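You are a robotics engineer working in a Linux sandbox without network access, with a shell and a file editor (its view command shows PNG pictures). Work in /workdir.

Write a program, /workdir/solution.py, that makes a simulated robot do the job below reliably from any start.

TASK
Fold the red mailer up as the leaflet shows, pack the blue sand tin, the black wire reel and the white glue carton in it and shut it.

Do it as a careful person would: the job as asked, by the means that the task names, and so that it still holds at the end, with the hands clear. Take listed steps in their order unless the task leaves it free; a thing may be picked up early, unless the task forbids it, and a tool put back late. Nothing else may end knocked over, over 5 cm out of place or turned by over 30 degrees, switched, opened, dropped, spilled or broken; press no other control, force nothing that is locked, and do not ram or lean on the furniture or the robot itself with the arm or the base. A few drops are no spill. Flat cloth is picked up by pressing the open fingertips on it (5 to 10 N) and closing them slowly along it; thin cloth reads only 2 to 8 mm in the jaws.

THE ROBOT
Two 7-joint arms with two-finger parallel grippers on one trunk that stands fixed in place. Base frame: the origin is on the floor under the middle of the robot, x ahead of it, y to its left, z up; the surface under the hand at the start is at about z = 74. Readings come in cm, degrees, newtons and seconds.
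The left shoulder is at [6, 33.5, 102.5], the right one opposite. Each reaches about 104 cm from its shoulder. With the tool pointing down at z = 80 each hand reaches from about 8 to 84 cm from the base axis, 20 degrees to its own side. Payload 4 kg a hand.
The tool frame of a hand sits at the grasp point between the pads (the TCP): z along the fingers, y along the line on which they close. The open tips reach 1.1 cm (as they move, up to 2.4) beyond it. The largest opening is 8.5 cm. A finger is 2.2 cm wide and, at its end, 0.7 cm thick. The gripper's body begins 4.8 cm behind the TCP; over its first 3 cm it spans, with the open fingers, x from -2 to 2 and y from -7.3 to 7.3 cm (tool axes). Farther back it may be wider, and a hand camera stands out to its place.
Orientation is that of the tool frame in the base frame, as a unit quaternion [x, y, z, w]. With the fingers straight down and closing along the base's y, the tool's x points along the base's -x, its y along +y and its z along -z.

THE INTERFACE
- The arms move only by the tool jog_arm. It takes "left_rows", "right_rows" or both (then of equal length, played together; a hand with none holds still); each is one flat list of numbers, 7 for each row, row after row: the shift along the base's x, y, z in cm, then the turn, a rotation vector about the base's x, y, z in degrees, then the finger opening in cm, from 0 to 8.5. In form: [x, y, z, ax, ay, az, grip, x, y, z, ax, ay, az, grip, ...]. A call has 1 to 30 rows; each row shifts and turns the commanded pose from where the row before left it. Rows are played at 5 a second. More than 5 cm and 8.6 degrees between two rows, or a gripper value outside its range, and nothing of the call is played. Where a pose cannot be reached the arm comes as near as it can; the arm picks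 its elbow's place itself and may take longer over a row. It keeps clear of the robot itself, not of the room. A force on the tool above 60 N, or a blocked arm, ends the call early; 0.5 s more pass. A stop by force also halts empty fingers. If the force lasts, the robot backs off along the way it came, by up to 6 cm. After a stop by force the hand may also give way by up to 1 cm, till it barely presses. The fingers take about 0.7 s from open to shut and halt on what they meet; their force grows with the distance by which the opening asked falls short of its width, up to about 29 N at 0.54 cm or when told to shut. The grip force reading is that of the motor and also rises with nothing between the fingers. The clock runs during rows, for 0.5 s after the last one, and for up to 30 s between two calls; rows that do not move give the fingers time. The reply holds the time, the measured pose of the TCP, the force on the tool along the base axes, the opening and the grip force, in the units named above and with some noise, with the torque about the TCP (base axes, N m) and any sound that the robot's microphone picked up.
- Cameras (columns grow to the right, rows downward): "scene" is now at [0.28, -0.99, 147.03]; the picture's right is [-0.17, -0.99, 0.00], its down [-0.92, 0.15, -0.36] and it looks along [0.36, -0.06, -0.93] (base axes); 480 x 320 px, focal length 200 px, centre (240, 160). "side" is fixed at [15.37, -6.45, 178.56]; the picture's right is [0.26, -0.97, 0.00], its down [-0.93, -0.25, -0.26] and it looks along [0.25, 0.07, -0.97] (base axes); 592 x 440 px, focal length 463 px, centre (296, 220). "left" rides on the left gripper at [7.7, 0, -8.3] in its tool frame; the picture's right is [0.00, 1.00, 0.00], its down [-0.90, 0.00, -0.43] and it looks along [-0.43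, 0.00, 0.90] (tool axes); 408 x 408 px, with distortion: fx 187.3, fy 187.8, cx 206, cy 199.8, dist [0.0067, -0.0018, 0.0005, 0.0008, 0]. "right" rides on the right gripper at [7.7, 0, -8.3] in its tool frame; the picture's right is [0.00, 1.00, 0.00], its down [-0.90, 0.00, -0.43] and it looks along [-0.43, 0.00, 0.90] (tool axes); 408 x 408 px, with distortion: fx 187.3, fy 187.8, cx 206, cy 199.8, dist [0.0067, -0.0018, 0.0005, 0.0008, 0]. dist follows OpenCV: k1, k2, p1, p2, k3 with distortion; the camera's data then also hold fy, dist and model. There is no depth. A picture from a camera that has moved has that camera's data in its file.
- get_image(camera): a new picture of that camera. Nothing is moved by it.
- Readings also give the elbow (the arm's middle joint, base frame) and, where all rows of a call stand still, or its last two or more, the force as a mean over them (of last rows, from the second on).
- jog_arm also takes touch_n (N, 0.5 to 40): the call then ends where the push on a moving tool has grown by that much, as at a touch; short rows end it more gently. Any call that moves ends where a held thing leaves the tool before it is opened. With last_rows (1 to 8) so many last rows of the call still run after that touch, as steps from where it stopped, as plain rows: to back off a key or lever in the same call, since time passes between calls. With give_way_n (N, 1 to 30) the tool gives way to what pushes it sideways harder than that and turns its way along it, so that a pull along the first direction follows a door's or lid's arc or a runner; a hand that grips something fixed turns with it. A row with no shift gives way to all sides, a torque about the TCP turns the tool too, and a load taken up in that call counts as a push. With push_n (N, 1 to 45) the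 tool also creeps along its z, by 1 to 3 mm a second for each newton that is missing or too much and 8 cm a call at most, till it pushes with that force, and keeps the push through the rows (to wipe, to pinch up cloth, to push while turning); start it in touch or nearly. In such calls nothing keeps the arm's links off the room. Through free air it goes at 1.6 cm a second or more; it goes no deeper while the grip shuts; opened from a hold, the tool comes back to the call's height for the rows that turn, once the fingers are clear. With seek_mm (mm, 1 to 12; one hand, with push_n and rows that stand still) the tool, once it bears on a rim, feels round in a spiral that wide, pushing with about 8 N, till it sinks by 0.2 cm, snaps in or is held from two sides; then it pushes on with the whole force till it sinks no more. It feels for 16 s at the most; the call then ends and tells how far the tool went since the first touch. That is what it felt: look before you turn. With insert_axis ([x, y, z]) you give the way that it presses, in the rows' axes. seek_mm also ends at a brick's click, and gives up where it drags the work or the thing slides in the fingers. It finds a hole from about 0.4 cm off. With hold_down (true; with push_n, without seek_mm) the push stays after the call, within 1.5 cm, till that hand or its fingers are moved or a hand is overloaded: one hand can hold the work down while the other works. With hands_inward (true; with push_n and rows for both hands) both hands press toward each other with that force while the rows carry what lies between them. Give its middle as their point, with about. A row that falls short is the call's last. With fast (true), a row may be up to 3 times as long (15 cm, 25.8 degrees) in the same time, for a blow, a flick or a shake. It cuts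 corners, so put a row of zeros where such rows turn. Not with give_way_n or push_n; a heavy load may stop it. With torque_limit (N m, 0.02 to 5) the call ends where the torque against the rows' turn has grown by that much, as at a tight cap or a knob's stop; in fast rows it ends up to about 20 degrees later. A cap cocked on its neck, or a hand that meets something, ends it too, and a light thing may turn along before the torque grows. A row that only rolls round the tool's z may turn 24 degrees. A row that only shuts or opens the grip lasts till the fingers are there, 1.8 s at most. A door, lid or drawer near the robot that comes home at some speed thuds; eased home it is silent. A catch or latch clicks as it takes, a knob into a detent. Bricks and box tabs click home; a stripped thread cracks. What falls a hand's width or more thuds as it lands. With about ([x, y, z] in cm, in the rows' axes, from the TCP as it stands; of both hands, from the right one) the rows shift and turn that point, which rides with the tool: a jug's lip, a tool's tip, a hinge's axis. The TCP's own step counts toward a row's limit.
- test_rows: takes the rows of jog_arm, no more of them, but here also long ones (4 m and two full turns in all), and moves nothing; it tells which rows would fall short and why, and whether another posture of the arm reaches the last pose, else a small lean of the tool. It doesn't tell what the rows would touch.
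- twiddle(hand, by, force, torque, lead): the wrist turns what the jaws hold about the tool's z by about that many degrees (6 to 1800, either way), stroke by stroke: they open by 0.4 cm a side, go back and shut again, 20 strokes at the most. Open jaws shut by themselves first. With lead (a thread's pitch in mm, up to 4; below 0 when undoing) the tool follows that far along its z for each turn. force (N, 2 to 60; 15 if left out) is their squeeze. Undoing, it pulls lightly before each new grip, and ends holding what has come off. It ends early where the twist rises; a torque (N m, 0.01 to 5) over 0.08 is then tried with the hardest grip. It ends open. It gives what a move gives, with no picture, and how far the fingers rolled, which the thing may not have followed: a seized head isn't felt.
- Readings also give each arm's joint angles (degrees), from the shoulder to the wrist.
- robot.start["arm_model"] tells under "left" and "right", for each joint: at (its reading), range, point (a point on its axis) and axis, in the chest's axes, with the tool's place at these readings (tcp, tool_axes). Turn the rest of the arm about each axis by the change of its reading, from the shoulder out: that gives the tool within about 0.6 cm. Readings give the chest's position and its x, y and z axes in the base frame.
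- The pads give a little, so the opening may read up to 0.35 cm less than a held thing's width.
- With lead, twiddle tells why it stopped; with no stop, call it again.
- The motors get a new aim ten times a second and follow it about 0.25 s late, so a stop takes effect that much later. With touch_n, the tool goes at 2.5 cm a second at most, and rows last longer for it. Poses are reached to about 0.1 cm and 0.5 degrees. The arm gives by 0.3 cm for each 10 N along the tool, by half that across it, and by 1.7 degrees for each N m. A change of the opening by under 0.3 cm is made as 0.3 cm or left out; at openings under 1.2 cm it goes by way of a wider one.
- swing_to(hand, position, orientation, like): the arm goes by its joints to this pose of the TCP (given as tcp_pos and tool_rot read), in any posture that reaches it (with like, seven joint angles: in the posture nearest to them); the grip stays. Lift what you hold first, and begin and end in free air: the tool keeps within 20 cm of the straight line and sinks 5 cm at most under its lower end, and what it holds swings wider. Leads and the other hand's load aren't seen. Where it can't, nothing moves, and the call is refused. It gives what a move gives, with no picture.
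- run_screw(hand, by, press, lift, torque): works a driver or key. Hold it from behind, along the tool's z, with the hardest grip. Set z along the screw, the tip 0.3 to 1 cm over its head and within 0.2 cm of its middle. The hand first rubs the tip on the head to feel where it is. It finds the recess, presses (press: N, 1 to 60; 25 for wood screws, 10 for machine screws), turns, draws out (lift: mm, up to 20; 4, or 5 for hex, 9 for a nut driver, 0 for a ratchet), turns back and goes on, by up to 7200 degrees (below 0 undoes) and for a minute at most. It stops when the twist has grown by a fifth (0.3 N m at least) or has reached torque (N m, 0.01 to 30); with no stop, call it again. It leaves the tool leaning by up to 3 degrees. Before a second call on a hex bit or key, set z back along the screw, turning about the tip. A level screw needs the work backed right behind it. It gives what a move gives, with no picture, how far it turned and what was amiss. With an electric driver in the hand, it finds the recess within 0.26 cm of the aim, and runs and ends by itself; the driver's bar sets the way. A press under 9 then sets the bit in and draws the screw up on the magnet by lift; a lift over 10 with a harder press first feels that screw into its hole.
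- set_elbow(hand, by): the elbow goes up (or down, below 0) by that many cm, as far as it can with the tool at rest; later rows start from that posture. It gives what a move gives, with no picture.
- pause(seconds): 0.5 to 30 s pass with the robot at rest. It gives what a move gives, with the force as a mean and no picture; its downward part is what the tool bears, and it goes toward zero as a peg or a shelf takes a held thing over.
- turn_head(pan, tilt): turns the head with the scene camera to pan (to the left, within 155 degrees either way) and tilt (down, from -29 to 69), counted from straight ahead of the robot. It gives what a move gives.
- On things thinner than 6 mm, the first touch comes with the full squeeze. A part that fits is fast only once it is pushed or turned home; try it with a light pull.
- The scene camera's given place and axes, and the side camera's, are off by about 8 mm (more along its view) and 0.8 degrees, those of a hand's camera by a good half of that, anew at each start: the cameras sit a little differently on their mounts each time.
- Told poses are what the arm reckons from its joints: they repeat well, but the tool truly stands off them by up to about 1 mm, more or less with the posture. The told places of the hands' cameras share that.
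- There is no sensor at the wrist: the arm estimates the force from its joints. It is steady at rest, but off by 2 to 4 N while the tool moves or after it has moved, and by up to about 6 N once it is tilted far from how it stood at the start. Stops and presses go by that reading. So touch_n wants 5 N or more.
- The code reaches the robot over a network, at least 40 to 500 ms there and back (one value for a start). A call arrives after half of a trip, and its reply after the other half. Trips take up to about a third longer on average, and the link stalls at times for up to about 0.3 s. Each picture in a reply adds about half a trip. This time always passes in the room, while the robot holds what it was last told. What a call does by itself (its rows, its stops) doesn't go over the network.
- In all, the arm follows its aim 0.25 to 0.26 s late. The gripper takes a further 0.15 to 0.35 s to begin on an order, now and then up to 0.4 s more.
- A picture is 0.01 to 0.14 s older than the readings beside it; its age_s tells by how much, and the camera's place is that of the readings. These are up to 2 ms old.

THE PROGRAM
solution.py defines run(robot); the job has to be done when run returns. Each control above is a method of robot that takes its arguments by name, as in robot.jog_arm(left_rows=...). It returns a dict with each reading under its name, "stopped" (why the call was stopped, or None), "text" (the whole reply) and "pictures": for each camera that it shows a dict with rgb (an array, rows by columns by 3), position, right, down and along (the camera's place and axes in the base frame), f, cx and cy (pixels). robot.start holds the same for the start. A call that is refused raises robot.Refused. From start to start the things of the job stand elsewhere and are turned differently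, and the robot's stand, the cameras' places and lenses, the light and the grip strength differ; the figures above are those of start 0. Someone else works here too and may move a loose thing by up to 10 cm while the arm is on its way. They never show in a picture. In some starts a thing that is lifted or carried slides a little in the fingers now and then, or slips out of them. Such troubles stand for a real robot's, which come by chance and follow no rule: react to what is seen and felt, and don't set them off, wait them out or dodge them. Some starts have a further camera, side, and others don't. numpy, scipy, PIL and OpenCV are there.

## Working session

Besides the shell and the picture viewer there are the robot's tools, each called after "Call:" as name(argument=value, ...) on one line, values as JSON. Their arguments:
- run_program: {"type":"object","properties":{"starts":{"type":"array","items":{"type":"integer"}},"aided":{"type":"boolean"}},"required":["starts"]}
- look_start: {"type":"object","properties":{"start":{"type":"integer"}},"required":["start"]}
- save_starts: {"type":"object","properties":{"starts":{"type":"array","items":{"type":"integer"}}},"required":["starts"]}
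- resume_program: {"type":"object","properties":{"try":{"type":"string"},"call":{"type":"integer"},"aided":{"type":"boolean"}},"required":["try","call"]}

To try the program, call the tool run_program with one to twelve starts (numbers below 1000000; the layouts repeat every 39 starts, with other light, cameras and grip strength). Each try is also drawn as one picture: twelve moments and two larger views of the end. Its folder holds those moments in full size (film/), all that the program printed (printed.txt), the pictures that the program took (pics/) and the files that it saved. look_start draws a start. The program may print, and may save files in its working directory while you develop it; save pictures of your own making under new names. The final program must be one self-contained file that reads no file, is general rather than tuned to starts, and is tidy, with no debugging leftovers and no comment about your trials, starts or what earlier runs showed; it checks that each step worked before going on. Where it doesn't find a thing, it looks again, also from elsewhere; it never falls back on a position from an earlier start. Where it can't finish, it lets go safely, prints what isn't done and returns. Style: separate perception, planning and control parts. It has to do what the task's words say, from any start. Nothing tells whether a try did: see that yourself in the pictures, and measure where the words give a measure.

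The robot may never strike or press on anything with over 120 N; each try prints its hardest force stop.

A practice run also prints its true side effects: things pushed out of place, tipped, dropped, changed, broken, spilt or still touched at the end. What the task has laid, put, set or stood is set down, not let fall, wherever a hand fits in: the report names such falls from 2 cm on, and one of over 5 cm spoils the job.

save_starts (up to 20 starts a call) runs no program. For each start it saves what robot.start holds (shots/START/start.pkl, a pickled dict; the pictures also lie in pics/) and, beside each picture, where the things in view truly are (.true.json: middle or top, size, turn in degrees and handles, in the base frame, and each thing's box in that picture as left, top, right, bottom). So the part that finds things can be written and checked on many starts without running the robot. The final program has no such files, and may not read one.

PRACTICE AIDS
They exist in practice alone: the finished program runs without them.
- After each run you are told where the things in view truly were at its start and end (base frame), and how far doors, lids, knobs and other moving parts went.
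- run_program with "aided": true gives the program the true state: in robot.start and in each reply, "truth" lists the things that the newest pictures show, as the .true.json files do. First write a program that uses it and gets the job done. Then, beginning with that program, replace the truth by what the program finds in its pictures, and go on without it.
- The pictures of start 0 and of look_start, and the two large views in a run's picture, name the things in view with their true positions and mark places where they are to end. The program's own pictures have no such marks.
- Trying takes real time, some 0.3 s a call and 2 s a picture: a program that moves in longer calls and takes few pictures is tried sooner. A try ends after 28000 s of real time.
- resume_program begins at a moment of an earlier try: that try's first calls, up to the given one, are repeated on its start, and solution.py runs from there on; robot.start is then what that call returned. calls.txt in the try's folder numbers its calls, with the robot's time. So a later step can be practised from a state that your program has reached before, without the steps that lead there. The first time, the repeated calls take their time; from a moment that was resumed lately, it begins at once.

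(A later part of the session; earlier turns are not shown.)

```bash
cd /workdir; cat src/d_control.py; cat src/e_job.py
```

```text
# ======================================================================================
# Control
# ======================================================================================

ROWS_PER_CALL, ROWS_PER_SECOND = 30, 5
ELBOW_UP = np.array([40.0, 25, 0, 90, 0, 65, 0])        # joint angles from which postures are sought
ELBOW_LIMITS = np.array([-39.0, 112.0])                 # the lowest y and z that an elbow should take


class ArmModel:
    """The kinematics of one arm, from the joint axes that the robot tells."""

    def __init__(self, start, hand):
        model, chest = start['arm_model'][hand], np.array(start['chest axes'], float)
        self.zero, self.ranges = np.array(model['at'], float), np.array(model['range'], float)
        self.points = model['point'] @ chest + start['chest position']
        self.joint_axes = model['axis'] @ chest
        self.joint_axes /= np.linalg.norm(self.joint_axes, axis=1, keepdims=True)
        self.tcp = model['tcp'] @ chest + start['chest position']
        self.tool = Rotation.from_matrix((model['tool_axes'] @ chest).T).as_matrix()

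    def forward(self, joints):
        """The tool's place and axes at these joint angles, and each joint's place and axis."""
        turn, shift, points, axes = np.eye(3), np.zeros(3), [], []
        for point, axis, angle in zip(self.points, self.joint_axes, joints - self.zero):
            points.append(turn @ point + shift)
            axes.append(turn @ axis)
            turn = turn @ turn_about(axis, angle)
            shift = points[-1] - turn @ point
        return turn @ self.tcp + shift, turn @ self.tool, np.array(points), np.array(axes)

    def solve(self, joints, pose, steps, elbow_pull=np.zeros(3)):
        """The joint angles that reach a pose with the least motion, the elbow drawn along elbow_pull."""
        for _ in range(steps):
            place, tool, points, axes = self.forward(joints)
            miss = np.concatenate([(pose.place - place) / 30, np.radians(turn_between(tool, pose.axes))])
            slopes = np.vstack([np.cross(axes, place - points).T / 30, axes.T])
            inverse = slopes.T @ np.linalg.inv(slopes @ slopes.T + 1e-4 * np.eye(6))
            pull = np.cross(axes, points[3] - points) @ elbow_pull * (np.arange(7) < 3)
            change = inverse @ miss + 0.01 * (pull - inverse @ slopes @ pull)
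            joints = joints + np.degrees(change) * 0.3 / max(np.abs(change).max(), 0.3)
        return joints

    def ease(self, joints):
        """How far a posture is from being cramped: a joint near its end, or the elbow low or far out."""
        to_ends = np.minimum(joints - self.ranges[:, 0], self.ranges[:, 1] - joints)[[0, 2, 4, 5, 6]]
        return min(to_ends.min() - 10, 2 * (self.forward(joints)[2][3, 1:] - ELBOW_LIMITS).min())

    def easy_rows(self, joints, poses):
        """How many of these poses the arm follows before its posture gets cramped."""
        before = self.ease(joints)
        for count, pose in enumerate(poses):
            joints = self.solve(joints, pose, 3)
            now = self.ease(joints)
            if now < min(0, before - 0.3):
                return count
            before = now
        return len(poses)


def pose_between(start, goal, share):
    axes = turn_about(turn_between(start.axes, goal.axes), share) @ start.axes
    return goal._replace(place=start.place + share * (goal.place - start.place), axes=axes)


def row_between(start, goal):
    return np.concatenate([goal.place - start.place, turn_between(start.axes, goal.axes), [goal.grip]])


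def fill_in(start, waypoints, move):
    """The poses of both hands, row by row, through the waypoints."""
    track = []
    for goal in waypoints:
        rows = np.array([row_between(start[hand], goal[hand]) for hand in HANDS])
        length = max(np.linalg.norm(rows[:, :3], axis=1).max() / move.step,
                     np.linalg.norm(rows[:, 3:6], axis=1).max() / move.turn)
        count = max(int(np.ceil(length - 0.03)), 1)
        track += [{hand: pose_between(start[hand], goal[hand], (i + 1) / count) for hand in HANDS} for i in range(count)]
        start = goal
    return track


class Arms:
    """Plays moves on the robot, and keeps track of what the hands were last told."""

    def __init__(self, robot):
        self.robot, self.readings, self.clicks = robot, robot.start, 0
        self.models = {hand: ArmModel(robot.start, hand) for hand in HANDS}
        self.aims = {hand: self.pose(hand) for hand in HANDS}

    def call(self, control, **arguments):
        try:
            reply = getattr(self.robot, control)(**arguments)
        except self.robot.Refused as refusal:
            raise Trouble(f'the robot refused: {refusal}') from refusal
        self.readings = {**self.readings, **reply}
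        self.clicks += sum(line.count('click') for line in reply['text'].splitlines() if line.startswith('heard'))
        return reply

    def view(self, camera):
        return View(camera, self.call('get_image', camera=camera)['pictures'][camera])

    def opening(self, hand):
        return float(np.clip(self.readings[f'{hand}_gripper_width'], 0, 8.5))

    def joints(self, hand):
        return np.array(self.readings[f'{hand}_joint angles'], float)

    def pose(self, hand):
        axes = Rotation.from_quat(self.readings[f'{hand}_tool_rot']).as_matrix()
        grip = self.opening(hand)
        return Pose(hand, np.array(self.readings[f'{hand}_tcp_pos'], float), axes, grip * (grip > 1.2))

    def park(self, *poses):
        """Goes to poses in free air, where the aims are set right by the readings."""
        self.play([Move(*poses)])
        self.aims.update({pose.hand: self.pose(pose.hand)._replace(grip=pose.grip) for pose in poses})

    def swing(self, pose):
        """Goes through free air to a pose, in a posture with the elbow up and the wrist far from its ends."""
        joints = self.models[pose.hand].solve(ELBOW_UP, pose, 200, Z + 0.3 * HANDS[pose.hand] * Y)
        reply = self.call('swing_to', hand=pose.hand, position=pose.place.tolist(),
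                          orientation=Rotation.from_matrix(pose.axes).as_quat().tolist(), like=wrapped(joints).tolist())
        self.aims[pose.hand] = self.pose(pose.hand)
        if reply['stopped']:
            raise Trouble(reply['stopped'])

    def play(self, moves):
        for move in moves:
            waypoints = [{**self.aims, **{path[0].hand: path[min(i, len(path) - 1)] for path in move.paths}}
                         for i in range(max(map(len, move.paths)))]
            waypoints += waypoints[-1:] * round(move.wait * ROWS_PER_SECOND)
            while waypoints:
                track = fill_in(self.aims, waypoints, move)
                waypoints = track[self.jog(self.uncramped(track[:ROWS_PER_CALL]), move):]

    def uncramped(self, track):
        """The first part of a track that the arms follow at ease; an elbow is raised if that part is too short."""
        def easy_rows():
            return min((self.models[hand].easy_rows(self.joints(hand), [row[hand] for row in track]), hand)
                       for hand in HANDS)

        count, hand = easy_rows()
        if count < min(3, len(track)):
            self.call('set_elbow', hand=hand, by=20.0)
            count = max(easy_rows()[0], 4)
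        return track if count >= len(track) else track[:count - 1]

    def jog(self, track, move):
        """Plays a track in one call, and tells how many of its rows are done."""
        rows = {hand: np.array([row_between(a[hand], b[hand]) for a, b in zip([self.aims] + track, track)])
                for hand in HANDS}
        busy = {path[0].hand for path in move.paths} | {hand for hand in HANDS if np.abs(rows[hand][:, :6]).max() > 1e-3}
        arguments = {f'{hand}_rows': rows[hand].round(5).ravel().tolist() for hand in busy}
        reply = self.call('jog_arm', **arguments, **({'touch_n': move.touch} if move.touch else {}))
        stop = reply['stopped'] or ('a hand fell short' if 'out of reach' in reply['text'] else None)
        if not stop:
            self.aims = track[-1]
            return len(track)
        row = re.search(r'row (\d+)', stop)
        done = int(row[1]) if row else len(track)
        self.aims = {hand: self.pose(hand)._replace(grip=track[done - 1][hand].grip) for hand in HANDS}
        if 'as much as was asked' in stop:
            raise Touched('a hand met something')
        if move.laden or 'held thing left' not in stop:
            raise Trouble(stop)
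        return done

    def back_off(self):
        """Opens the fingers a little, and draws both hands back along themselves and then up."""
        paths = []
        for hand in HANDS:
            pose = self.pose(hand)
            low = pose.place[2] < TABLE + 24
            pose = pose._replace(grip=min(self.opening(hand) + 1.3, 8.5))
            back = pose.place - 7 * low * pose.axes[:, 2]
            paths.append([pose] * 4 + [pose._replace(place=back),
                                       pose._replace(place=np.append(back[:2], max(back[2], TABLE + 27)))])
        self.play([Move(*paths, step=2)])


# ======================================================================================
# The job
# ======================================================================================

LOOKOUTS = ((0, 35), (-70, 25), (50, 45))       # the hands' turn and outward lean, the usual pair first
LEAST_SCORES = {'blue sand tin': 0.45, 'black wire reel': 0.25, 'white glue carton': 0.45}


class Job:
    """The steps of the job. Each is checked by sight, and repeated where it hasn't worked."""

    def __init__(self, robot):
        self.robot, self.arms = robot, Arms(robot)
        self.mailer = {'x': 45.0, 'y': 10.0, 'heading': 0.0, **dict.fromkeys(FOLDS, 0.0)}
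        self.room, self.views = None, []

    def steps(self):
        return [('find the mailer', self.survey),
                ('fold the front wall up', self.front_wall),
                ('fold the back wall up', self.back_wall),
                *((f'fold the ears in with the {hand} hand', partial(self.ears, hand)) for hand in ('right', 'left')),
                *((f'roll a side wall with the {hand} hand', partial(self.side_wall, hand)) for hand in HANDS),
                *((f'pack the {name}', partial(self.pack, name)) for name in GOODS),
                ('fold the tuck flap', self.tuck_flap),
                *((f'fold a wing with the {hand} hand', partial(self.wing, hand)) for hand in HANDS),
                ('shut the lid', self.lid)]

    # ------------------------------------------------------------ looking

    def look_from(self, turn, outward):
        self.arms.park(*(lookout(self.mailer, hand, turn, outward) for hand in HANDS))
        return [self.arms.view(hand) for hand in HANDS]

    def survey(self):
        """Finds the flat blank, calibrates the cameras on it, and sees how much room there is."""
        first = [View(camera, self.robot.start['pictures'][camera]) for camera in ('scene', *HANDS)]
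        self.mailer = search_mailer(first, self.mailer)
        for hand in HANDS:
            self.arms.swing(lookout(self.mailer, hand, *LOOKOUTS[-1]))
        for _ in range(3):
            views = [view for place in LOOKOUTS[::-1] for view in self.look_from(*place)] + [self.arms.view('scene')]
            self.mailer = search_mailer(views[-3:], self.mailer)
            mailer, share = calibrate(views, self.mailer)
            if share > 0.8:
                self.mailer, self.room = mailer, find_room(first + views, mailer)
                return
        raise Trouble('no flat blank is seen')

    def inspect(self, worked=()):
        """Sees where the mailer stands and how far the folds worked on went, from elsewhere if need be."""
        for place in LOOKOUTS:
            self.views = self.look_from(*place)
            mailer, share = track_mailer(self.views, self.mailer, worked)
            if share > 0.6:
                self.mailer = mailer
                return
        raise Trouble('the mailer is not seen as it should be')

    def stands_at(self, place, mailer, distance, angle):
        return (np.hypot(mailer['x'] - place['x'], mailer['y'] - place['y']) < distance
                and abs(wrapped(mailer['heading'] - place['heading'])) < angle)

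    # ------------------------------------------------------------ trying

    def achieve(self, act, usual, done, tries=3):
        """Acts and inspects until done() holds; usual tells what the action makes of the mailer."""
        for attempt in range(tries):
            if done():
                return
            try:
                act(attempt)
                self.mailer.update(usual)
            except Trouble as trouble:
                print(f'Backing off: {trouble}')
                self.arms.back_off()
            self.inspect([name for name in usual if name in FOLDS])
        if not done():
            raise Trouble(f'it did not work in {tries} tries')

    def fold(self, act, usual, least, tries=3):
        """Acts until the folds named in least have gone at least so far."""
        self.achieve(act, usual, lambda: all(self.mailer[name] >= angle for name, angle in least.items()), tries)

    def with_either_hand(self, plan, *arguments):
        self.arms.play(easier(lambda hand: plan(self.mailer, hand, *arguments)))

    def with_hold(self, hand, height, moves):
        """One hand plays the moves while the other holds the front wall."""
        self.arms.play(take_hold(self.mailer, OTHER[hand], height))
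        seen, _ = track_mailer([self.arms.view(hand)], self.mailer, ())
        if not self.stands_at(self.mailer, seen, 0.7, 4):
            raise Trouble('the mailer is not where the hand holds')
        self.arms.play(moves)
        self.arms.play(let_go(self.mailer, OTHER[hand], height))

    def bring_to(self, place, height):
        self.achieve(lambda _: self.with_either_hand(carry, place, self.room, height), place,
                     lambda: self.stands_at(place, self.mailer, 2.5, 7), tries=5)

    # ------------------------------------------------------------ folding

    def front_wall(self):
        self.fold(lambda attempt: self.with_either_hand(lift_front_wall, min(1.7 + 0.25 * attempt, 2.6)),
                  {'front wall': 24}, {'front wall': 14}, tries=7)
        self.fold(lambda _: self.with_either_hand(fold_front_wall),
                  {'front wall': 92, 'left front ear': -44, 'right front ear': -44}, {'front wall': 78})

    def back_wall(self):
        def crease(_):
            self.bring_to(work_place(self.room, 0), LOW_GRIP)
            self.with_either_hand(crease_back_wall)

        self.fold(crease, {'back wall': 29, 'front wall': 85}, {'back wall': 22}, tries=5)
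        self.fold(lambda _: self.arms.play(raise_back_wall(self.mailer, 'left')), {'back wall': 55}, {'back wall': 45})
        self.fold(lambda _: self.arms.play(fold_back_wall(self.mailer, 'left')),
                  {'back wall': 92, 'left back ear': -35, 'right back ear': -35}, {'back wall': 87})

    def ears(self, hand):
        self.bring_to(work_place(self.room, 180), LOW_GRIP)
        ears = [f'{Frame(self.mailer, hand).side} {end} ear' for end in ('front', 'back')]
        self.fold(lambda _: self.with_hold(hand, LOW_GRIP, fold_ears(self.mailer, hand)),
                  dict.fromkeys(ears, 86), dict.fromkeys(ears, 60))

    def side_wall(self, hand):
        side, clicks = Frame(self.mailer, hand).side, self.arms.clicks

        def stands():
            return self.mailer[f'{side} outer wall'] > 80

        def roll(attempt):
            self.with_hold(hand, LOW_GRIP, seat_side_wall(self.mailer, hand, 2.5 * (-1) ** attempt) if stands() else
                           roll_side_wall(self.mailer, hand, Frame(self.mailer, OTHER[hand])))

        self.achieve(roll, {f'{side} {name}': 90 for name in ('outer wall', 'wall top', 'inner wall')},
                     lambda: stands() and self.arms.clicks >= clicks + 2, tries=4)

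    def tuck_flap(self):
        self.bring_to(work_place(self.room, 180), HIGH_GRIP)
        self.fold(lambda _: self.with_hold('left', HIGH_GRIP, fold_tuck_flap(self.mailer, 'left')),
                  {'tuck flap': 55}, {'tuck flap': 40})

    def wing(self, hand):
        wing = f'{Frame(self.mailer, hand).side} lid wing'
        self.fold(lambda _: self.with_hold(hand, HIGH_GRIP, fold_wing(self.mailer, hand)), {wing: 90}, {wing: 75})

    def lid(self):
        def shut(_):
            self.bring_to(work_place(self.room, 270), HIGH_GRIP)
            self.arms.play(shut_lid(self.mailer))

        self.fold(shut, {'lid': 90, 'tuck flap': 88}, {'lid': 84})

    # ------------------------------------------------------------ packing

    def find_goods(self, name):
        """Looks from one place after another till the item shows; tells also where its neighbours are."""
        for spot in search_spots(self.mailer, self.room):
            self.arms.park(lookout(spot, 'right', outward=0, distance=27))
            view = self.arms.view('right')
            region = (self.room.near, self.room.far), (spot['y'] - 26, spot['y'] + 22)
            finds = {item: find_item([view], self.mailer, item, *region, 0.2) for item in GOODS}
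            finds = {item: found for item, found in finds.items() if found.score > LEAST_SCORES[item]}
            if name in finds:
                yield finds.pop(name), [found.place for found in finds.values()]

    def hover_over(self, name):
        """Brings the open hand over an item and sees it from there; returns its place and the hand's turn."""
        for found, neighbours in self.find_goods(name):
            for _ in range(3):
                turn = grasp_turn(name, found, neighbours)
                self.arms.play([Move([grasp_pose(name, found, turn, lift) for lift in (16, 9)])])
                x, y, _ = found.place
                found = find_item([self.arms.view('right')], self.mailer, name, (x - 12, x + 12), (y - 12, y + 12), 0.1)
                if found.score < LEAST_SCORES[name]:
                    break
                if np.hypot(*(found.place[:2] - (x, y))) < 1.5:
                    return found, grasp_turn(name, found, neighbours)
        raise Trouble(f'the {name} is not found')

    def holds(self, name):
        return abs(self.arms.opening('right') - GOODS[name].length + 0.08) < 0.3

    def set_down(self, name, pose):
        """Lowers the held item to a pose, or to a touch just short of it, and lets go."""
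        try:
            self.arms.play(lower(pose))
        except Touched:
            if self.arms.aims['right'].place[2] > pose.place[2] + 1.7:
                raise
        self.arms.play(release(self.arms.aims['right'], name))

    def transfer(self, name):
        """Takes an item into its berth; if it doesn't go in, it is put back."""
        found, turn = self.hover_over(name)
        shut = GOODS[name].length - 0.5
        self.arms.play(pick_up(name, found, turn))
        way = [self.arms.aims['right'], *way_in(self.mailer, name, shut)]
        if not self.holds(name):
            raise Trouble(f'the {name} is not in the hand')
        try:
            self.arms.play([Move(way, step=3, laden=True)])
            self.set_down(name, berth_pose(self.mailer, name, 0, shut))
        except Touched:
            self.arms.play([Move(way[::-1], step=3, laden=True)])
            self.set_down(name, grasp_pose(name, found, turn, 0)._replace(grip=shut))
            raise
        self.arms.play(way_out(self.mailer, name))

    def is_packed(self, name):
        x, y, _ = berth_place(self.mailer, name)
        return find_item(self.views, self.mailer, name, (x - 2, x + 2), (y - 2, y + 2), 0.15).score > LEAST_SCORES[name]

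    def pack(self, name):
        self.bring_to(packing_place(self.mailer, self.room), HIGH_GRIP)
        self.achieve(lambda _: self.transfer(name), {}, lambda: self.is_packed(name), tries=6)


def run(robot):
    job = Job(robot)
    steps = job.steps()
    for number, (_, step) in enumerate(steps):
        try:
            step()
        except Trouble as trouble:
            print(f'Stopped: {trouble}. Not done: ' + '; '.join(what for what, _ in steps[number:]))
            with suppress(Trouble):
                job.arms.back_off()
            return
    print('The mailer is folded, packed and shut.')
```

```bash
cd /workdir; cat src/b_see.py; cat src/z_dev.py; cat build.sh
```

```text
# ======================================================================================
# Perception
# ======================================================================================

PRISMS = [np.array([(x, y, z) for x, y in panel.outline for z in (-SKIN, SKIN)]) for panel in PANELS.values()]
CORNERS = np.vstack(PRISMS)
CORNER_PANEL = np.repeat(np.arange(len(PRISMS)), [len(prism) for prism in PRISMS])
PANEL_STARTS = np.cumsum([len(prism) for prism in PRISMS])[:-1]
PLACE = {'x': 2.0, 'y': 2.0, 'heading': 6.0}

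Room = namedtuple('Room', 'near far right left')
Found = namedtuple('Found', 'place heading score')


def mount_keys(camera):
    """The names of a camera's mounting errors: three shifts and three turns."""
    return [(camera, i) for i in range(6)]


def sample(image, pixels):
    """The image's values at these (column, row) places; zero outside it."""
    pixels = np.clip(pixels - 0.5, -1e4, 1e4).astype(np.float32)
    return cv2.remap(image, pixels[..., 0], pixels[..., 1], cv2.INTER_LINEAR)


class View:
    """A picture with its camera, and what the colour of each pixel tells."""

    def __init__(self, camera, picture):
        self.camera = camera
        self.place = np.array(picture['position'], float)
        self.axes = Rotation.from_matrix([picture[key] for key in ('right', 'down', 'along')]).as_matrix()
        self.focal = np.array([picture['f'], picture.get('fy', picture['f'])])
        self.centre = np.array([picture['cx'], picture['cy']])
        self.distortion = picture.get('dist', np.zeros(5))
        self.rgb = cv2.GaussianBlur(np.asarray(picture['rgb'], np.float32)[..., :3], (0, 0), 0.7)
        r, g, b = cv2.split(self.rgb)
        red = (r - g > 0.28 * (r + g) + 4) & (g - b < 0.12 * (r + g) + 2)
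        table = (g > 1.12 * r + 4) & (g > 1.03 * b)
        dark = self.rgb.max(axis=2) < 48
        self.redness = r - g
        self.table = table.astype(np.float32)
        self.card = np.select([red, table, dark], [1.0, -1.0, 0.0], -0.4).astype(np.float32)
        self.clear = np.ones_like(r)
        if camera in HANDS:
            self.clear[int(self.centre[1] + 0.19 * self.focal[1]):] = 0     # the fingers' part of the picture

    def project(self, points, mounts):
        """Where points of the base frame lie in the picture, given the camera's mounting errors."""
        error = np.array([mounts.get(key, 0.0) for key in mount_keys(self.camera)])
        seen = (points - self.place) @ (turn_about(error[3:]) @ self.axes).T + error[:3]
        u, v = (np.clip(seen[..., i] / np.maximum(seen[..., 2], 0.5), -3, 3) for i in (0, 1))
        k1, k2, p1, p2, k3 = self.distortion
        r2 = np.minimum(u * u + v * v, 3.0)
        radial = 1 + r2 * (k1 + r2 * (k2 + r2 * k3))
        bent = np.stack([u * radial + 2 * p1 * u * v + p2 * (r2 + 2 * u * u),
                         v * radial + 2 * p2 * u * v + p1 * (r2 + 2 * v * v)], axis=-1)
        return bent * self.focal + self.centre

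    def ground_point(self, pixel, height):
        """About where the ray through a pixel meets a level plane."""
        ray = np.append((pixel - self.centre) / self.focal, 1) @ self.axes
        return self.place + ray * (height - self.place[2]) / min(ray[2], -0.1)


def on_panels(placed, panel, local):
    axes, origins = placed
    return np.einsum('nij,nj->ni', axes[panel], local) + origins[panel]


def silhouette(view, mailer, placed):
    """The mask of the modelled mailer in a view, and each panel's corners with their hull."""
    mask = np.zeros(view.card.shape, np.uint8)
    pixels = view.project(on_panels(placed, CORNER_PANEL, CORNERS), mailer).astype(np.float32)
    hulls = []
    for corners in np.split(pixels, PANEL_STARTS):
        hull = cv2.convexHull(corners, returnPoints=False).ravel()
        cv2.fillConvexPoly(mask, ((corners[hull] - 0.5) * 8).round().astype(np.int32), 1, shift=3)
        hulls.append((corners, hull))
    return mask, hulls


def overlap(views, mailer):
    """How much red the modelled mailer covers, less what else it covers, in pixels."""
    placed = place_panels(mailer)
    return sum(float(view.card[silhouette(view, mailer, placed)[0] > 0].sum()) for view in views)


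def match_outline(view, mailer, span):
    """Points of the model's outline, each with the red edge found within span pixels across it.

    Returns their panels, places on the panels, normals and edge pixels, and how many could have shown.
    """
    placed = place_panels(mailer)
    mask, hulls = silhouette(view, mailer, placed)
    panel, local, normal = [], [], []
    for i, (corners, hull) in enumerate(hulls):
        for a, b in zip(hull, np.roll(hull, -1)):
            along = corners[b] - corners[a]
            count = min(int(np.hypot(*along) / 3), 60)
            for share in (np.arange(count) + 0.5) / max(count, 1):
                panel.append(i)
                local.append(PRISMS[i][a] + share * (PRISMS[i][b] - PRISMS[i][a]))
                normal.append(np.array([along[1], -along[0]]) / np.hypot(*along))
    panel, local, normal = np.array(panel, int), np.reshape(local, (-1, 3)), np.reshape(normal, (-1, 2))
    if len(panel) == 0:
        return panel, local, normal, normal, 0
    pixels = view.project(on_panels(placed, panel, local), mailer)
    steps = np.arange(-span - 2.5, span + 3, 0.5)
    lines = pixels[:, None] + steps[:, None] * normal[:, None]
    beside = (steps >= 2) & (steps <= 4)
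    card, redness = sample(view.card, lines), sample(view.redness, lines)
    could_show = ((sample(mask, lines)[:, beside].max(axis=1) == 0)
                  & (np.abs(card[:, np.abs(steps) == 3]).min(axis=1) > 0.2))
    fall = redness[:, :-2] - redness[:, 2:]
    before, here, after = fall[:, 3:-5], fall[:, 4:-4], fall[:, 5:-3]
    edge = (card[:, :-10] > 0.5) & (card[:, 10:] < -0.2) & (here >= before) & (here > after) & (here > 6)
    best = np.arange(len(panel)), np.argmax(np.where(edge, here, 0), axis=1)
    curve = np.minimum(before[best] - 2 * here[best] + after[best], -1e-3)
    offset = steps[5:-5][best[1]] + 0.25 * (before[best] - after[best]) / curve
    keep = could_show & edge.any(axis=1)
    found = pixels + offset[:, None] * normal
    return panel[keep], local[keep], normal[keep], found[keep], int(could_show.sum())


def fit_outline(views, mailer, doubts, spans=(7, 5, 3, 2, 2)):
    """Fits the values named in doubts (name: standard deviation) to the red edges in the views.

    Returns the fitted mailer and the share of its outline that lies on such an edge.
    """
    names, sigma = list(doubts), np.array(list(doubts.values()))
    start = np.array([mailer.get(name, 0.0) for name in names])
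    change = np.zeros(len(names))

    def changed(by):
        return {**mailer, **dict(zip(names, start + by * sigma))}

    def misses(by):
        model = changed(by)
        placed = place_panels(model)
        return np.concatenate([((view.project(on_panels(placed, panel, local), model) - found) * normal).sum(axis=1)
                               for view, (panel, local, normal, found, _) in zip(views, matches)])

    for span in spans:
        matches = [match_outline(view, changed(change), span) for view in views]
        miss = misses(change)
        slopes = np.stack([(misses(change + 0.01 * unit) - miss) / 0.01 for unit in np.eye(len(names))], axis=1)
        step = np.zeros(len(names))
        for _ in range(4):
            weights = 0.3 / (1 + ((miss + slopes @ step) / (0.3 * span)) ** 2)
            weighted = slopes.T * weights
            step = -np.linalg.solve(weighted @ slopes + np.eye(len(names)), weighted @ miss + change)
        change = change + step
    could_show = sum(match[-1] for match in matches)
    return changed(change), np.sum(np.abs(misses(change)) < 1.5) / max(could_show, 60)


def climb(views, mailer, step):
    """Shifts and turns the model in ever smaller steps for as long as it covers more red."""
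    best = overlap(views, mailer)
    while step > 0.2:
        trials = [{**mailer, name: mailer[name] + sign * step * doubt / 2}
                  for name, doubt in PLACE.items() for sign in (-1, 1)]
        scores = [overlap(views, trial) for trial in trials]
        if max(scores) > best:
            best, mailer = max(scores), trials[int(np.argmax(scores))]
        else:
            step /= 2
    return mailer


def search_mailer(views, mailer):
    """Looks for the mailer, folded as it is, round the largest red patch of each view."""
    trials = []
    for view in views:
        count, _, stats, centres = cv2.connectedComponentsWithStats((view.card > 0.5).astype(np.uint8))
        if count < 2:
            continue
        patch = centres[1 + np.argmax(stats[1:, cv2.CC_STAT_AREA])]
        for heading in range(-180, 180, 15):
            trial = {**mailer, 'x': 0.0, 'y': 0.0, 'heading': heading}
            middle = on_panels(place_panels(trial), CORNER_PANEL, CORNERS).mean(axis=0)
            trial['x'], trial['y'], _ = view.ground_point(patch, middle[2]) - middle
            trials.append(trial)
    trials.sort(key=lambda trial: -overlap(views, trial))
    return max((climb(views, trial, 4.0) for trial in trials[:6] + [mailer]), key=lambda trial: overlap(views, trial))


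def scan_folds(views, mailer, folds):
    """Tries each of these folds at all angles; a fold that doesn't show stays as it is thought to be."""
    for name in folds:
        angles = mailer[name] + np.arange(-176, 177, 4.0)
        angles = angles[(angles > -85) & (angles < 170)]
        scores = [overlap(views, {**mailer, name: angle}) - min(12 * abs(angle - mailer[name]), 90) for angle in angles]
        mailer = {**mailer, name: angles[int(np.argmax(scores))]}
    return mailer


def track_mailer(views, mailer, worked):
    """Where the mailer is now and how far the folds worked on went; also how well that fits."""
    doubts = {**PLACE, **dict.fromkeys(FOLDS, 2.0), **dict.fromkeys(worked, 8.0)}
    fits = []
    for guess in (lambda: mailer, lambda: search_mailer(views, mailer)):
        model = scan_folds(views, guess(), worked)
        model = scan_folds(views, climb(views, model, 1.0), worked)
        fits.append(fit_outline(views, model, doubts))
        if fits[-1][1] > 0.7:
            break
    return max(fits, key=lambda fit: fit[1])


def calibrate(views, mailer):
    """Fits the cameras' mounting errors together with the place of the flat blank."""
    doubts = dict(PLACE)
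    for camera in sorted({view.camera for view in views}):
        doubts.update(zip(mount_keys(camera), [0.5] * 6 if camera in HANDS else [1.0] * 6))
    return fit_outline(views, mailer, doubts, (10, 8, 6, 4, 3, 2, 2))


def level_grid(x_range, y_range, cell, height):
    x, y = np.meshgrid(np.arange(*x_range, cell), np.arange(*y_range, cell), indexing='ij')
    return np.stack([x, y, np.full_like(x, height, float)], axis=-1)


def find_room(views, mailer):
    """The limits of the bare table round the mailer: its front edge, and what stands behind and beside."""
    grid = level_grid((0.0, 120.0), (-80.0, 80.0), 0.5, TABLE)
    bare = (np.max([sample(view.table, view.project(grid, mailer)) for view in views], axis=0) > 0.5).astype(np.uint8)
    corners = (on_panels(place_panels(mailer), CORNER_PANEL, CORNERS) - grid[0, 0])[:, 1::-1] / 0.5
    blank = np.zeros_like(bare)
    for panel in np.split(corners.round().astype(np.int32), PANEL_STARTS):
        cv2.fillConvexPoly(blank, cv2.convexHull(panel), 1)
    taken = cv2.morphologyEx(1 - (bare | blank), cv2.MORPH_OPEN, np.ones((5, 5), np.uint8)) > 0
    x, y = grid[taken][:, 0], grid[taken][:, 1]
    aside = y - mailer['y']
    near = x[(np.abs(aside) < 15) & (x < mailer['x'])].max(initial=0.0)
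    far = x[(np.abs(aside) < 15) & (x > mailer['x'] + FLAP_REACH)].min(initial=120.0)
    between = (x > near + 4) & (x < min(far - 4, mailer['x'] + LID_REACH))
    return Room(near, far, y[between & (aside < 0)].max(initial=-80.0), y[between & (aside > 0)].min(initial=80.0))


def item_templates(item, cell):
    """For each heading of an item: its top's inside, and its outline's normals as three products."""
    size = int(4.2 / cell)
    x, y = np.mgrid[-size:size + 1, -size:size + 1] * cell
    for heading in [0] if item.round else range(-90, 90, 4):
        c, s = cos_sin(heading)
        outside = np.hypot(x, y) - item.length / 2 if item.round else np.maximum(
            np.abs(c * x + s * y) - item.length / 2, np.abs(c * y - s * x) - item.width / 2)
        nx, ny = np.gradient(outside, cell)
        line = np.exp(-(outside / cell) ** 2)
        inside = (outside < -0.25).astype(float)
        yield heading, inside / inside.sum(), [line * part / line.sum() for part in (nx * nx, 2 * nx * ny, ny * ny)]


def item_scores(view, mounts, name, grid, cell):
    """How much each cell of a level grid looks like the middle of an item's top, for each heading."""
    def mean(image, kernel):
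        return cv2.filter2D(image.astype(np.float32), -1, kernel / 1.0)

    pixels = view.project(grid, mounts)
    rgb, clear = sample(view.rgb, pixels), sample(view.clear, pixels) > 0.99
    r, g, b = cv2.split(rgb)
    light = np.log(np.maximum(g, b) + 10)
    gx, gy = np.gradient(cv2.GaussianBlur(light, (0, 0), 0.1 / cell), cell)
    power = gx * gx + gy * gy + 0.3 ** 2
    edges = [clear * part / power for part in (gx * gx, gx * gy, gy * gy)]
    plain = rgb.max(axis=2) - rgb.min(axis=2) < 0.22 * rgb.max(axis=2) + 6
    blue = b - np.maximum(r, g) > 0.22 * b + 8
    white = plain & (rgb.min(axis=2) > 135)
    orange = (r > 150) & (g > 0.45 * r) & (b < 0.6 * r)
    scores = []
    for _, inside, outline in item_templates(GOODS[name], cell):
        if name == 'black wire reel':
            hub = np.clip((mean(light, inside) - cv2.GaussianBlur(light, (0, 0), 0.2 / cell)) / 0.3, 0, 1)
            looks = mean(plain & (rgb.max(axis=2) < 135), inside) * (0.4 + 0.6 * hub)
        elif name == 'blue sand tin':
            looks = np.minimum(mean(white | blue, inside) / 0.8, 1) * np.clip(mean(blue, inside) / 0.06, 0.3, 1)
        else:
            looks = np.minimum(mean(white | orange, inside) / 0.7, 1) * (1 - np.minimum(mean(blue, inside) / 0.1, 1))
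        scores.append(looks * sum(mean(edge, part) for edge, part in zip(edges, outline)))
    return np.array(scores)


def find_item(views, mounts, name, x_range, y_range, cell):
    """The best place of an item's bottom in this region, on the board or at the table's level."""
    item, finds = GOODS[name], []
    headings = [template[0] for template in item_templates(item, cell)]
    for level in (TABLE + BOARD, TABLE):
        grid = level_grid(x_range, y_range, cell, level + item.height)
        scores = np.mean([item_scores(view, mounts, name, grid, cell) for view in views], axis=0)
        k, i, j = np.unravel_index(np.argmax(scores), scores.shape)
        finds.append(Found(grid[i, j] - item.height * Z, headings[k], scores[k, i, j]))
    return max(finds, key=lambda found: found.score)



# ---------------- dev hooks (not part of the final program)
import time as _time, builtins as _b
_LOG=[None]
def print(*a,loud=False):
    if LOCAL[0]: return _b.print(*a)
    if _LOG[0] is None: _LOG[0]=open('log.txt','w')
    _b.print(*a,file=_LOG[0],flush=True)
    if loud or str(a[0]).startswith(('STOP','DONE','Back')): _b.print(*a)
TRUTH={}; SEEN=set(); LOCAL=[False]; T0=_time.time()
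def _ab(n): return ''.join(w[0] for w in n.split()) if n!='lid' else n
def _note(reply):
    SEEN.clear()
    for t in reply.get('truth',[]): n=t['name'].replace('red mailer ',''); TRUTH[n]=t; SEEN.add(n)
def _true(m):
    t=TRUTH['red mailer']; return {**m,'x':t['centre'][0],'y':t['centre'][1],'heading':m['heading']+wrapped(t['yaw']+90-m['heading']),**{n:TRUTH[n]['now'] for n in FOLDS if n in TRUTH and 'now' in TRUTH[n]}}
_call=Arms.call
def call(self,control,**kw):
    r=_call(self,control,**kw); _note(r)
    ex=[l for l in r['text'].split('\n') if l.startswith(('heard','touch:','WARN'))]
    if control=='set_elbow': print(f"   elbow {kw['hand']} t={r['t']:.0f}",np.round(r[kw['hand']+'_elbow']).astype(int),np.round(r[kw['hand']+'_joint angles']).astype(int))
    if r['stopped']: ex.append('STOP '+r['stopped'][:70])
    if ex: print(f"   t={r['t']:.0f}",*ex)
    return r
Arms.call=call
_track=track_mailer; _last={}
def track_mailer(views,mailer,worked):
    t0=_time.time()
    m,share=(_true(mailer),1.0) if LOCAL[0] else _track(views,mailer,worked)
    out=f" see{len(views)} t={JOB[0].arms.readings['t']:.0f} ({m['x']:.1f},{m['y']:.1f},{m['heading']:.0f}) q={share:.2f}"
    if 'red mailer' in TRUTH:
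        t=_true(m); out+='' if LOCAL[0] else f" err({m['x']-t['x']:.2f},{m['y']-t['y']:.2f},{m['heading']-t['heading']:.1f})"
        out+=' '+' '.join(f"{_ab(n)}={m[n]:.0f}"+('' if LOCAL[0] else f"/{t[n]:.0f}") for n in FOLDS if n in worked or abs(m[n]-_last.get(n,0))>4 or(n in SEEN and abs(m[n]-t[n])>6))
    else: out+=' '+' '.join(f"{_ab(n)}={m[n]:.0f}" for n in FOLDS if n in worked or abs(m[n]-_last.get(n,0))>4)
    _last.update(m)
    if len(views)>1 or not LOCAL[0]: print(out)
    if not LOCAL[0]: _dump('track',views,mailer,worked,m)
    return m,share
_N=[0]
def _dump(kind,views,*rest):
    import pickle
    _N[0]+=1; pickle.dump(([v.raw for v in views],rest,dict(TRUTH),set(SEEN)),open(f'{_N[0]:03d}_{kind}.pkl','wb'))
_vinit=View.__init__
def vinit(self,camera,picture): _vinit(self,camera,picture); self.raw=(camera,picture)
View.__init__=vinit
_find=find_item
def find_item(views,mounts,name,xr,yr,cell):
    t=TRUTH.get(name)
    if LOCAL[0]:
        c=np.array(t['centre'])-GOODS[name].height/2*Z
        return Found(c,t['yaw'],float(xr[0]<c[0]<xr[1] and yr[0]<c[1]<yr[1]))
    f=_find(views,mounts,name,xr,yr,cell); _dump('item',views,mounts,name,xr,yr,cell)
    e=f"err{np.round(f.place+GOODS[name].height/2*Z-t['centre'],2)}"+('' if GOODS[name].round else f" {wrapped(2*(f.heading-t['yaw']))/2:.0f}") if t and name in SEEN else ''
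    if f.score>0.15 or cell<0.2: print(f"  {name.split()[-1]} c{cell} {np.round(f.place,1)} s={f.score:.2f} {e}")
    return f
_cal=calibrate
def calibrate(views,mailer):
    m,share=(_true(mailer),1.0) if LOCAL[0] else _cal(views,mailer)
    if not LOCAL[0]:
        _dump('cal',views,mailer)
        print(f" cal q={share:.2f}",*[np.round([m[k] for k in mount_keys(h)],2) for h in HANDS],*([np.round([m[k]-_true(m)[k] for k in PLACE],2)] if TRUTH else []))
    return m,share
_room=find_room
def find_room(views,mailer):
    r=_room(views[:3] if LOCAL[0] else views,JOB[1] if LOCAL[0] else mailer); print(' room',*np.round(r)); return r
_search=search_mailer
def search_mailer(views,mailer):
    if LOCAL[0] and views[0].camera!='scene': return mailer
    m=_search(views,mailer)
    if LOCAL[0]: JOB.append(_cal(views,m)[0])
    return m
_view=Arms.view
def view(self,camera):
    if LOCAL[0]: v=View.__new__(View); v.camera='none'; return v
    return _view(self,camera)
Arms.view=view
JOB=[]; FIRST,LAST,RESUME=0,99,None
def run(robot):
    LOCAL[0]=type(robot).__name__=='Sim'; _note(robot.start); job=Job(robot); JOB.append(job)
    if RESUME: RESUME(job)
    for number,(what,step) in list(enumerate(job.steps()))[FIRST:LAST+1]:
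        print(f"[{number}] {what} t={job.arms.readings['t']:.0f}")
        if not LOCAL[0]: __import__('pickle').dump((job.mailer,job.room and tuple(job.room)),open(f'state{number}.pkl','wb'))
        try: step()
        except Trouble as trouble: print('STOPPED',trouble); job.arms.back_off(); return
    print('DONE',f"t={job.arms.readings['t']:.0f}")
VERBOSE=[0]; NOISE=[0.0]; _seen={}; _rng=np.random.default_rng(0)
def fm(v,n): return '('+','.join(f'{x+0.0:.{n}f}' for x in np.round(v,n)+0.0)+')'
_play=Arms.play
def play(self,moves):
    for i,mv in enumerate(moves):
        try: _play(self,[mv])
        finally:
          if VERBOSE[0] or not LOCAL[0]:
            m=JOB[0].mailer; F=turn_about(Z,m['heading']); o=np.array([m['x'],m['y'],TABLE]); out=f"    {i} t={self.readings['t']:.0f}"
            for p in mv.paths:
                h=p[0].hand; q=self.pose(h); w=self.opening(h); out+=f" {h[0].upper()}{fm((q.place+q.axes[:,2]*tip_reach(w)-o)@F,1)}F{fm(self.readings[h+'_contact_force']@F,0)}"+(f'g{w:.2f}' if abs(w-p[-1].grip)>0.12 else '')
            if 'red mailer' in TRUTH:
                t=_true(m); b=np.r_[((np.array([t['x'],t['y'],TABLE])-o)@F)[:2],t['heading']-m['heading']]
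                if abs(b-_seen.get('b',0)).max()>0.15: out+=' box'+fm(b,1); _seen['b']=b
                for n in FOLDS:
                    if abs(t[n]-_seen.get(n,0))>2.5: out+=f' {_ab(n)}={t[n]:.0f}'; _seen[n]=t[n]
            print(out)
Arms.play=play
_tm=track_mailer
def track_mailer(views,mailer,worked):
    m,q=_tm(views,mailer,worked)
    if LOCAL[0] and NOISE[0]:
        m={**m,'x':m['x']+NOISE[0]*_rng.uniform(-1,1),'y':m['y']+NOISE[0]*_rng.uniform(-1,1),'heading':m['heading']+NOISE[0]*4*_rng.uniform(-1,1)}
    return m,q
#!/bin/sh
# build.sh          -> final program;  build.sh dev [extra.py] -> with hooks
cd /workdir
if [ "$1" = dev ]; then cat src/a_head.py src/b_see.py src/c_plan.py src/d_control.py src/e_job.py src/z_dev.py $2 > solution.py
else cat src/a_head.py src/b_see.py src/c_plan.py src/d_control.py src/e_job.py > solution.py; fi
```

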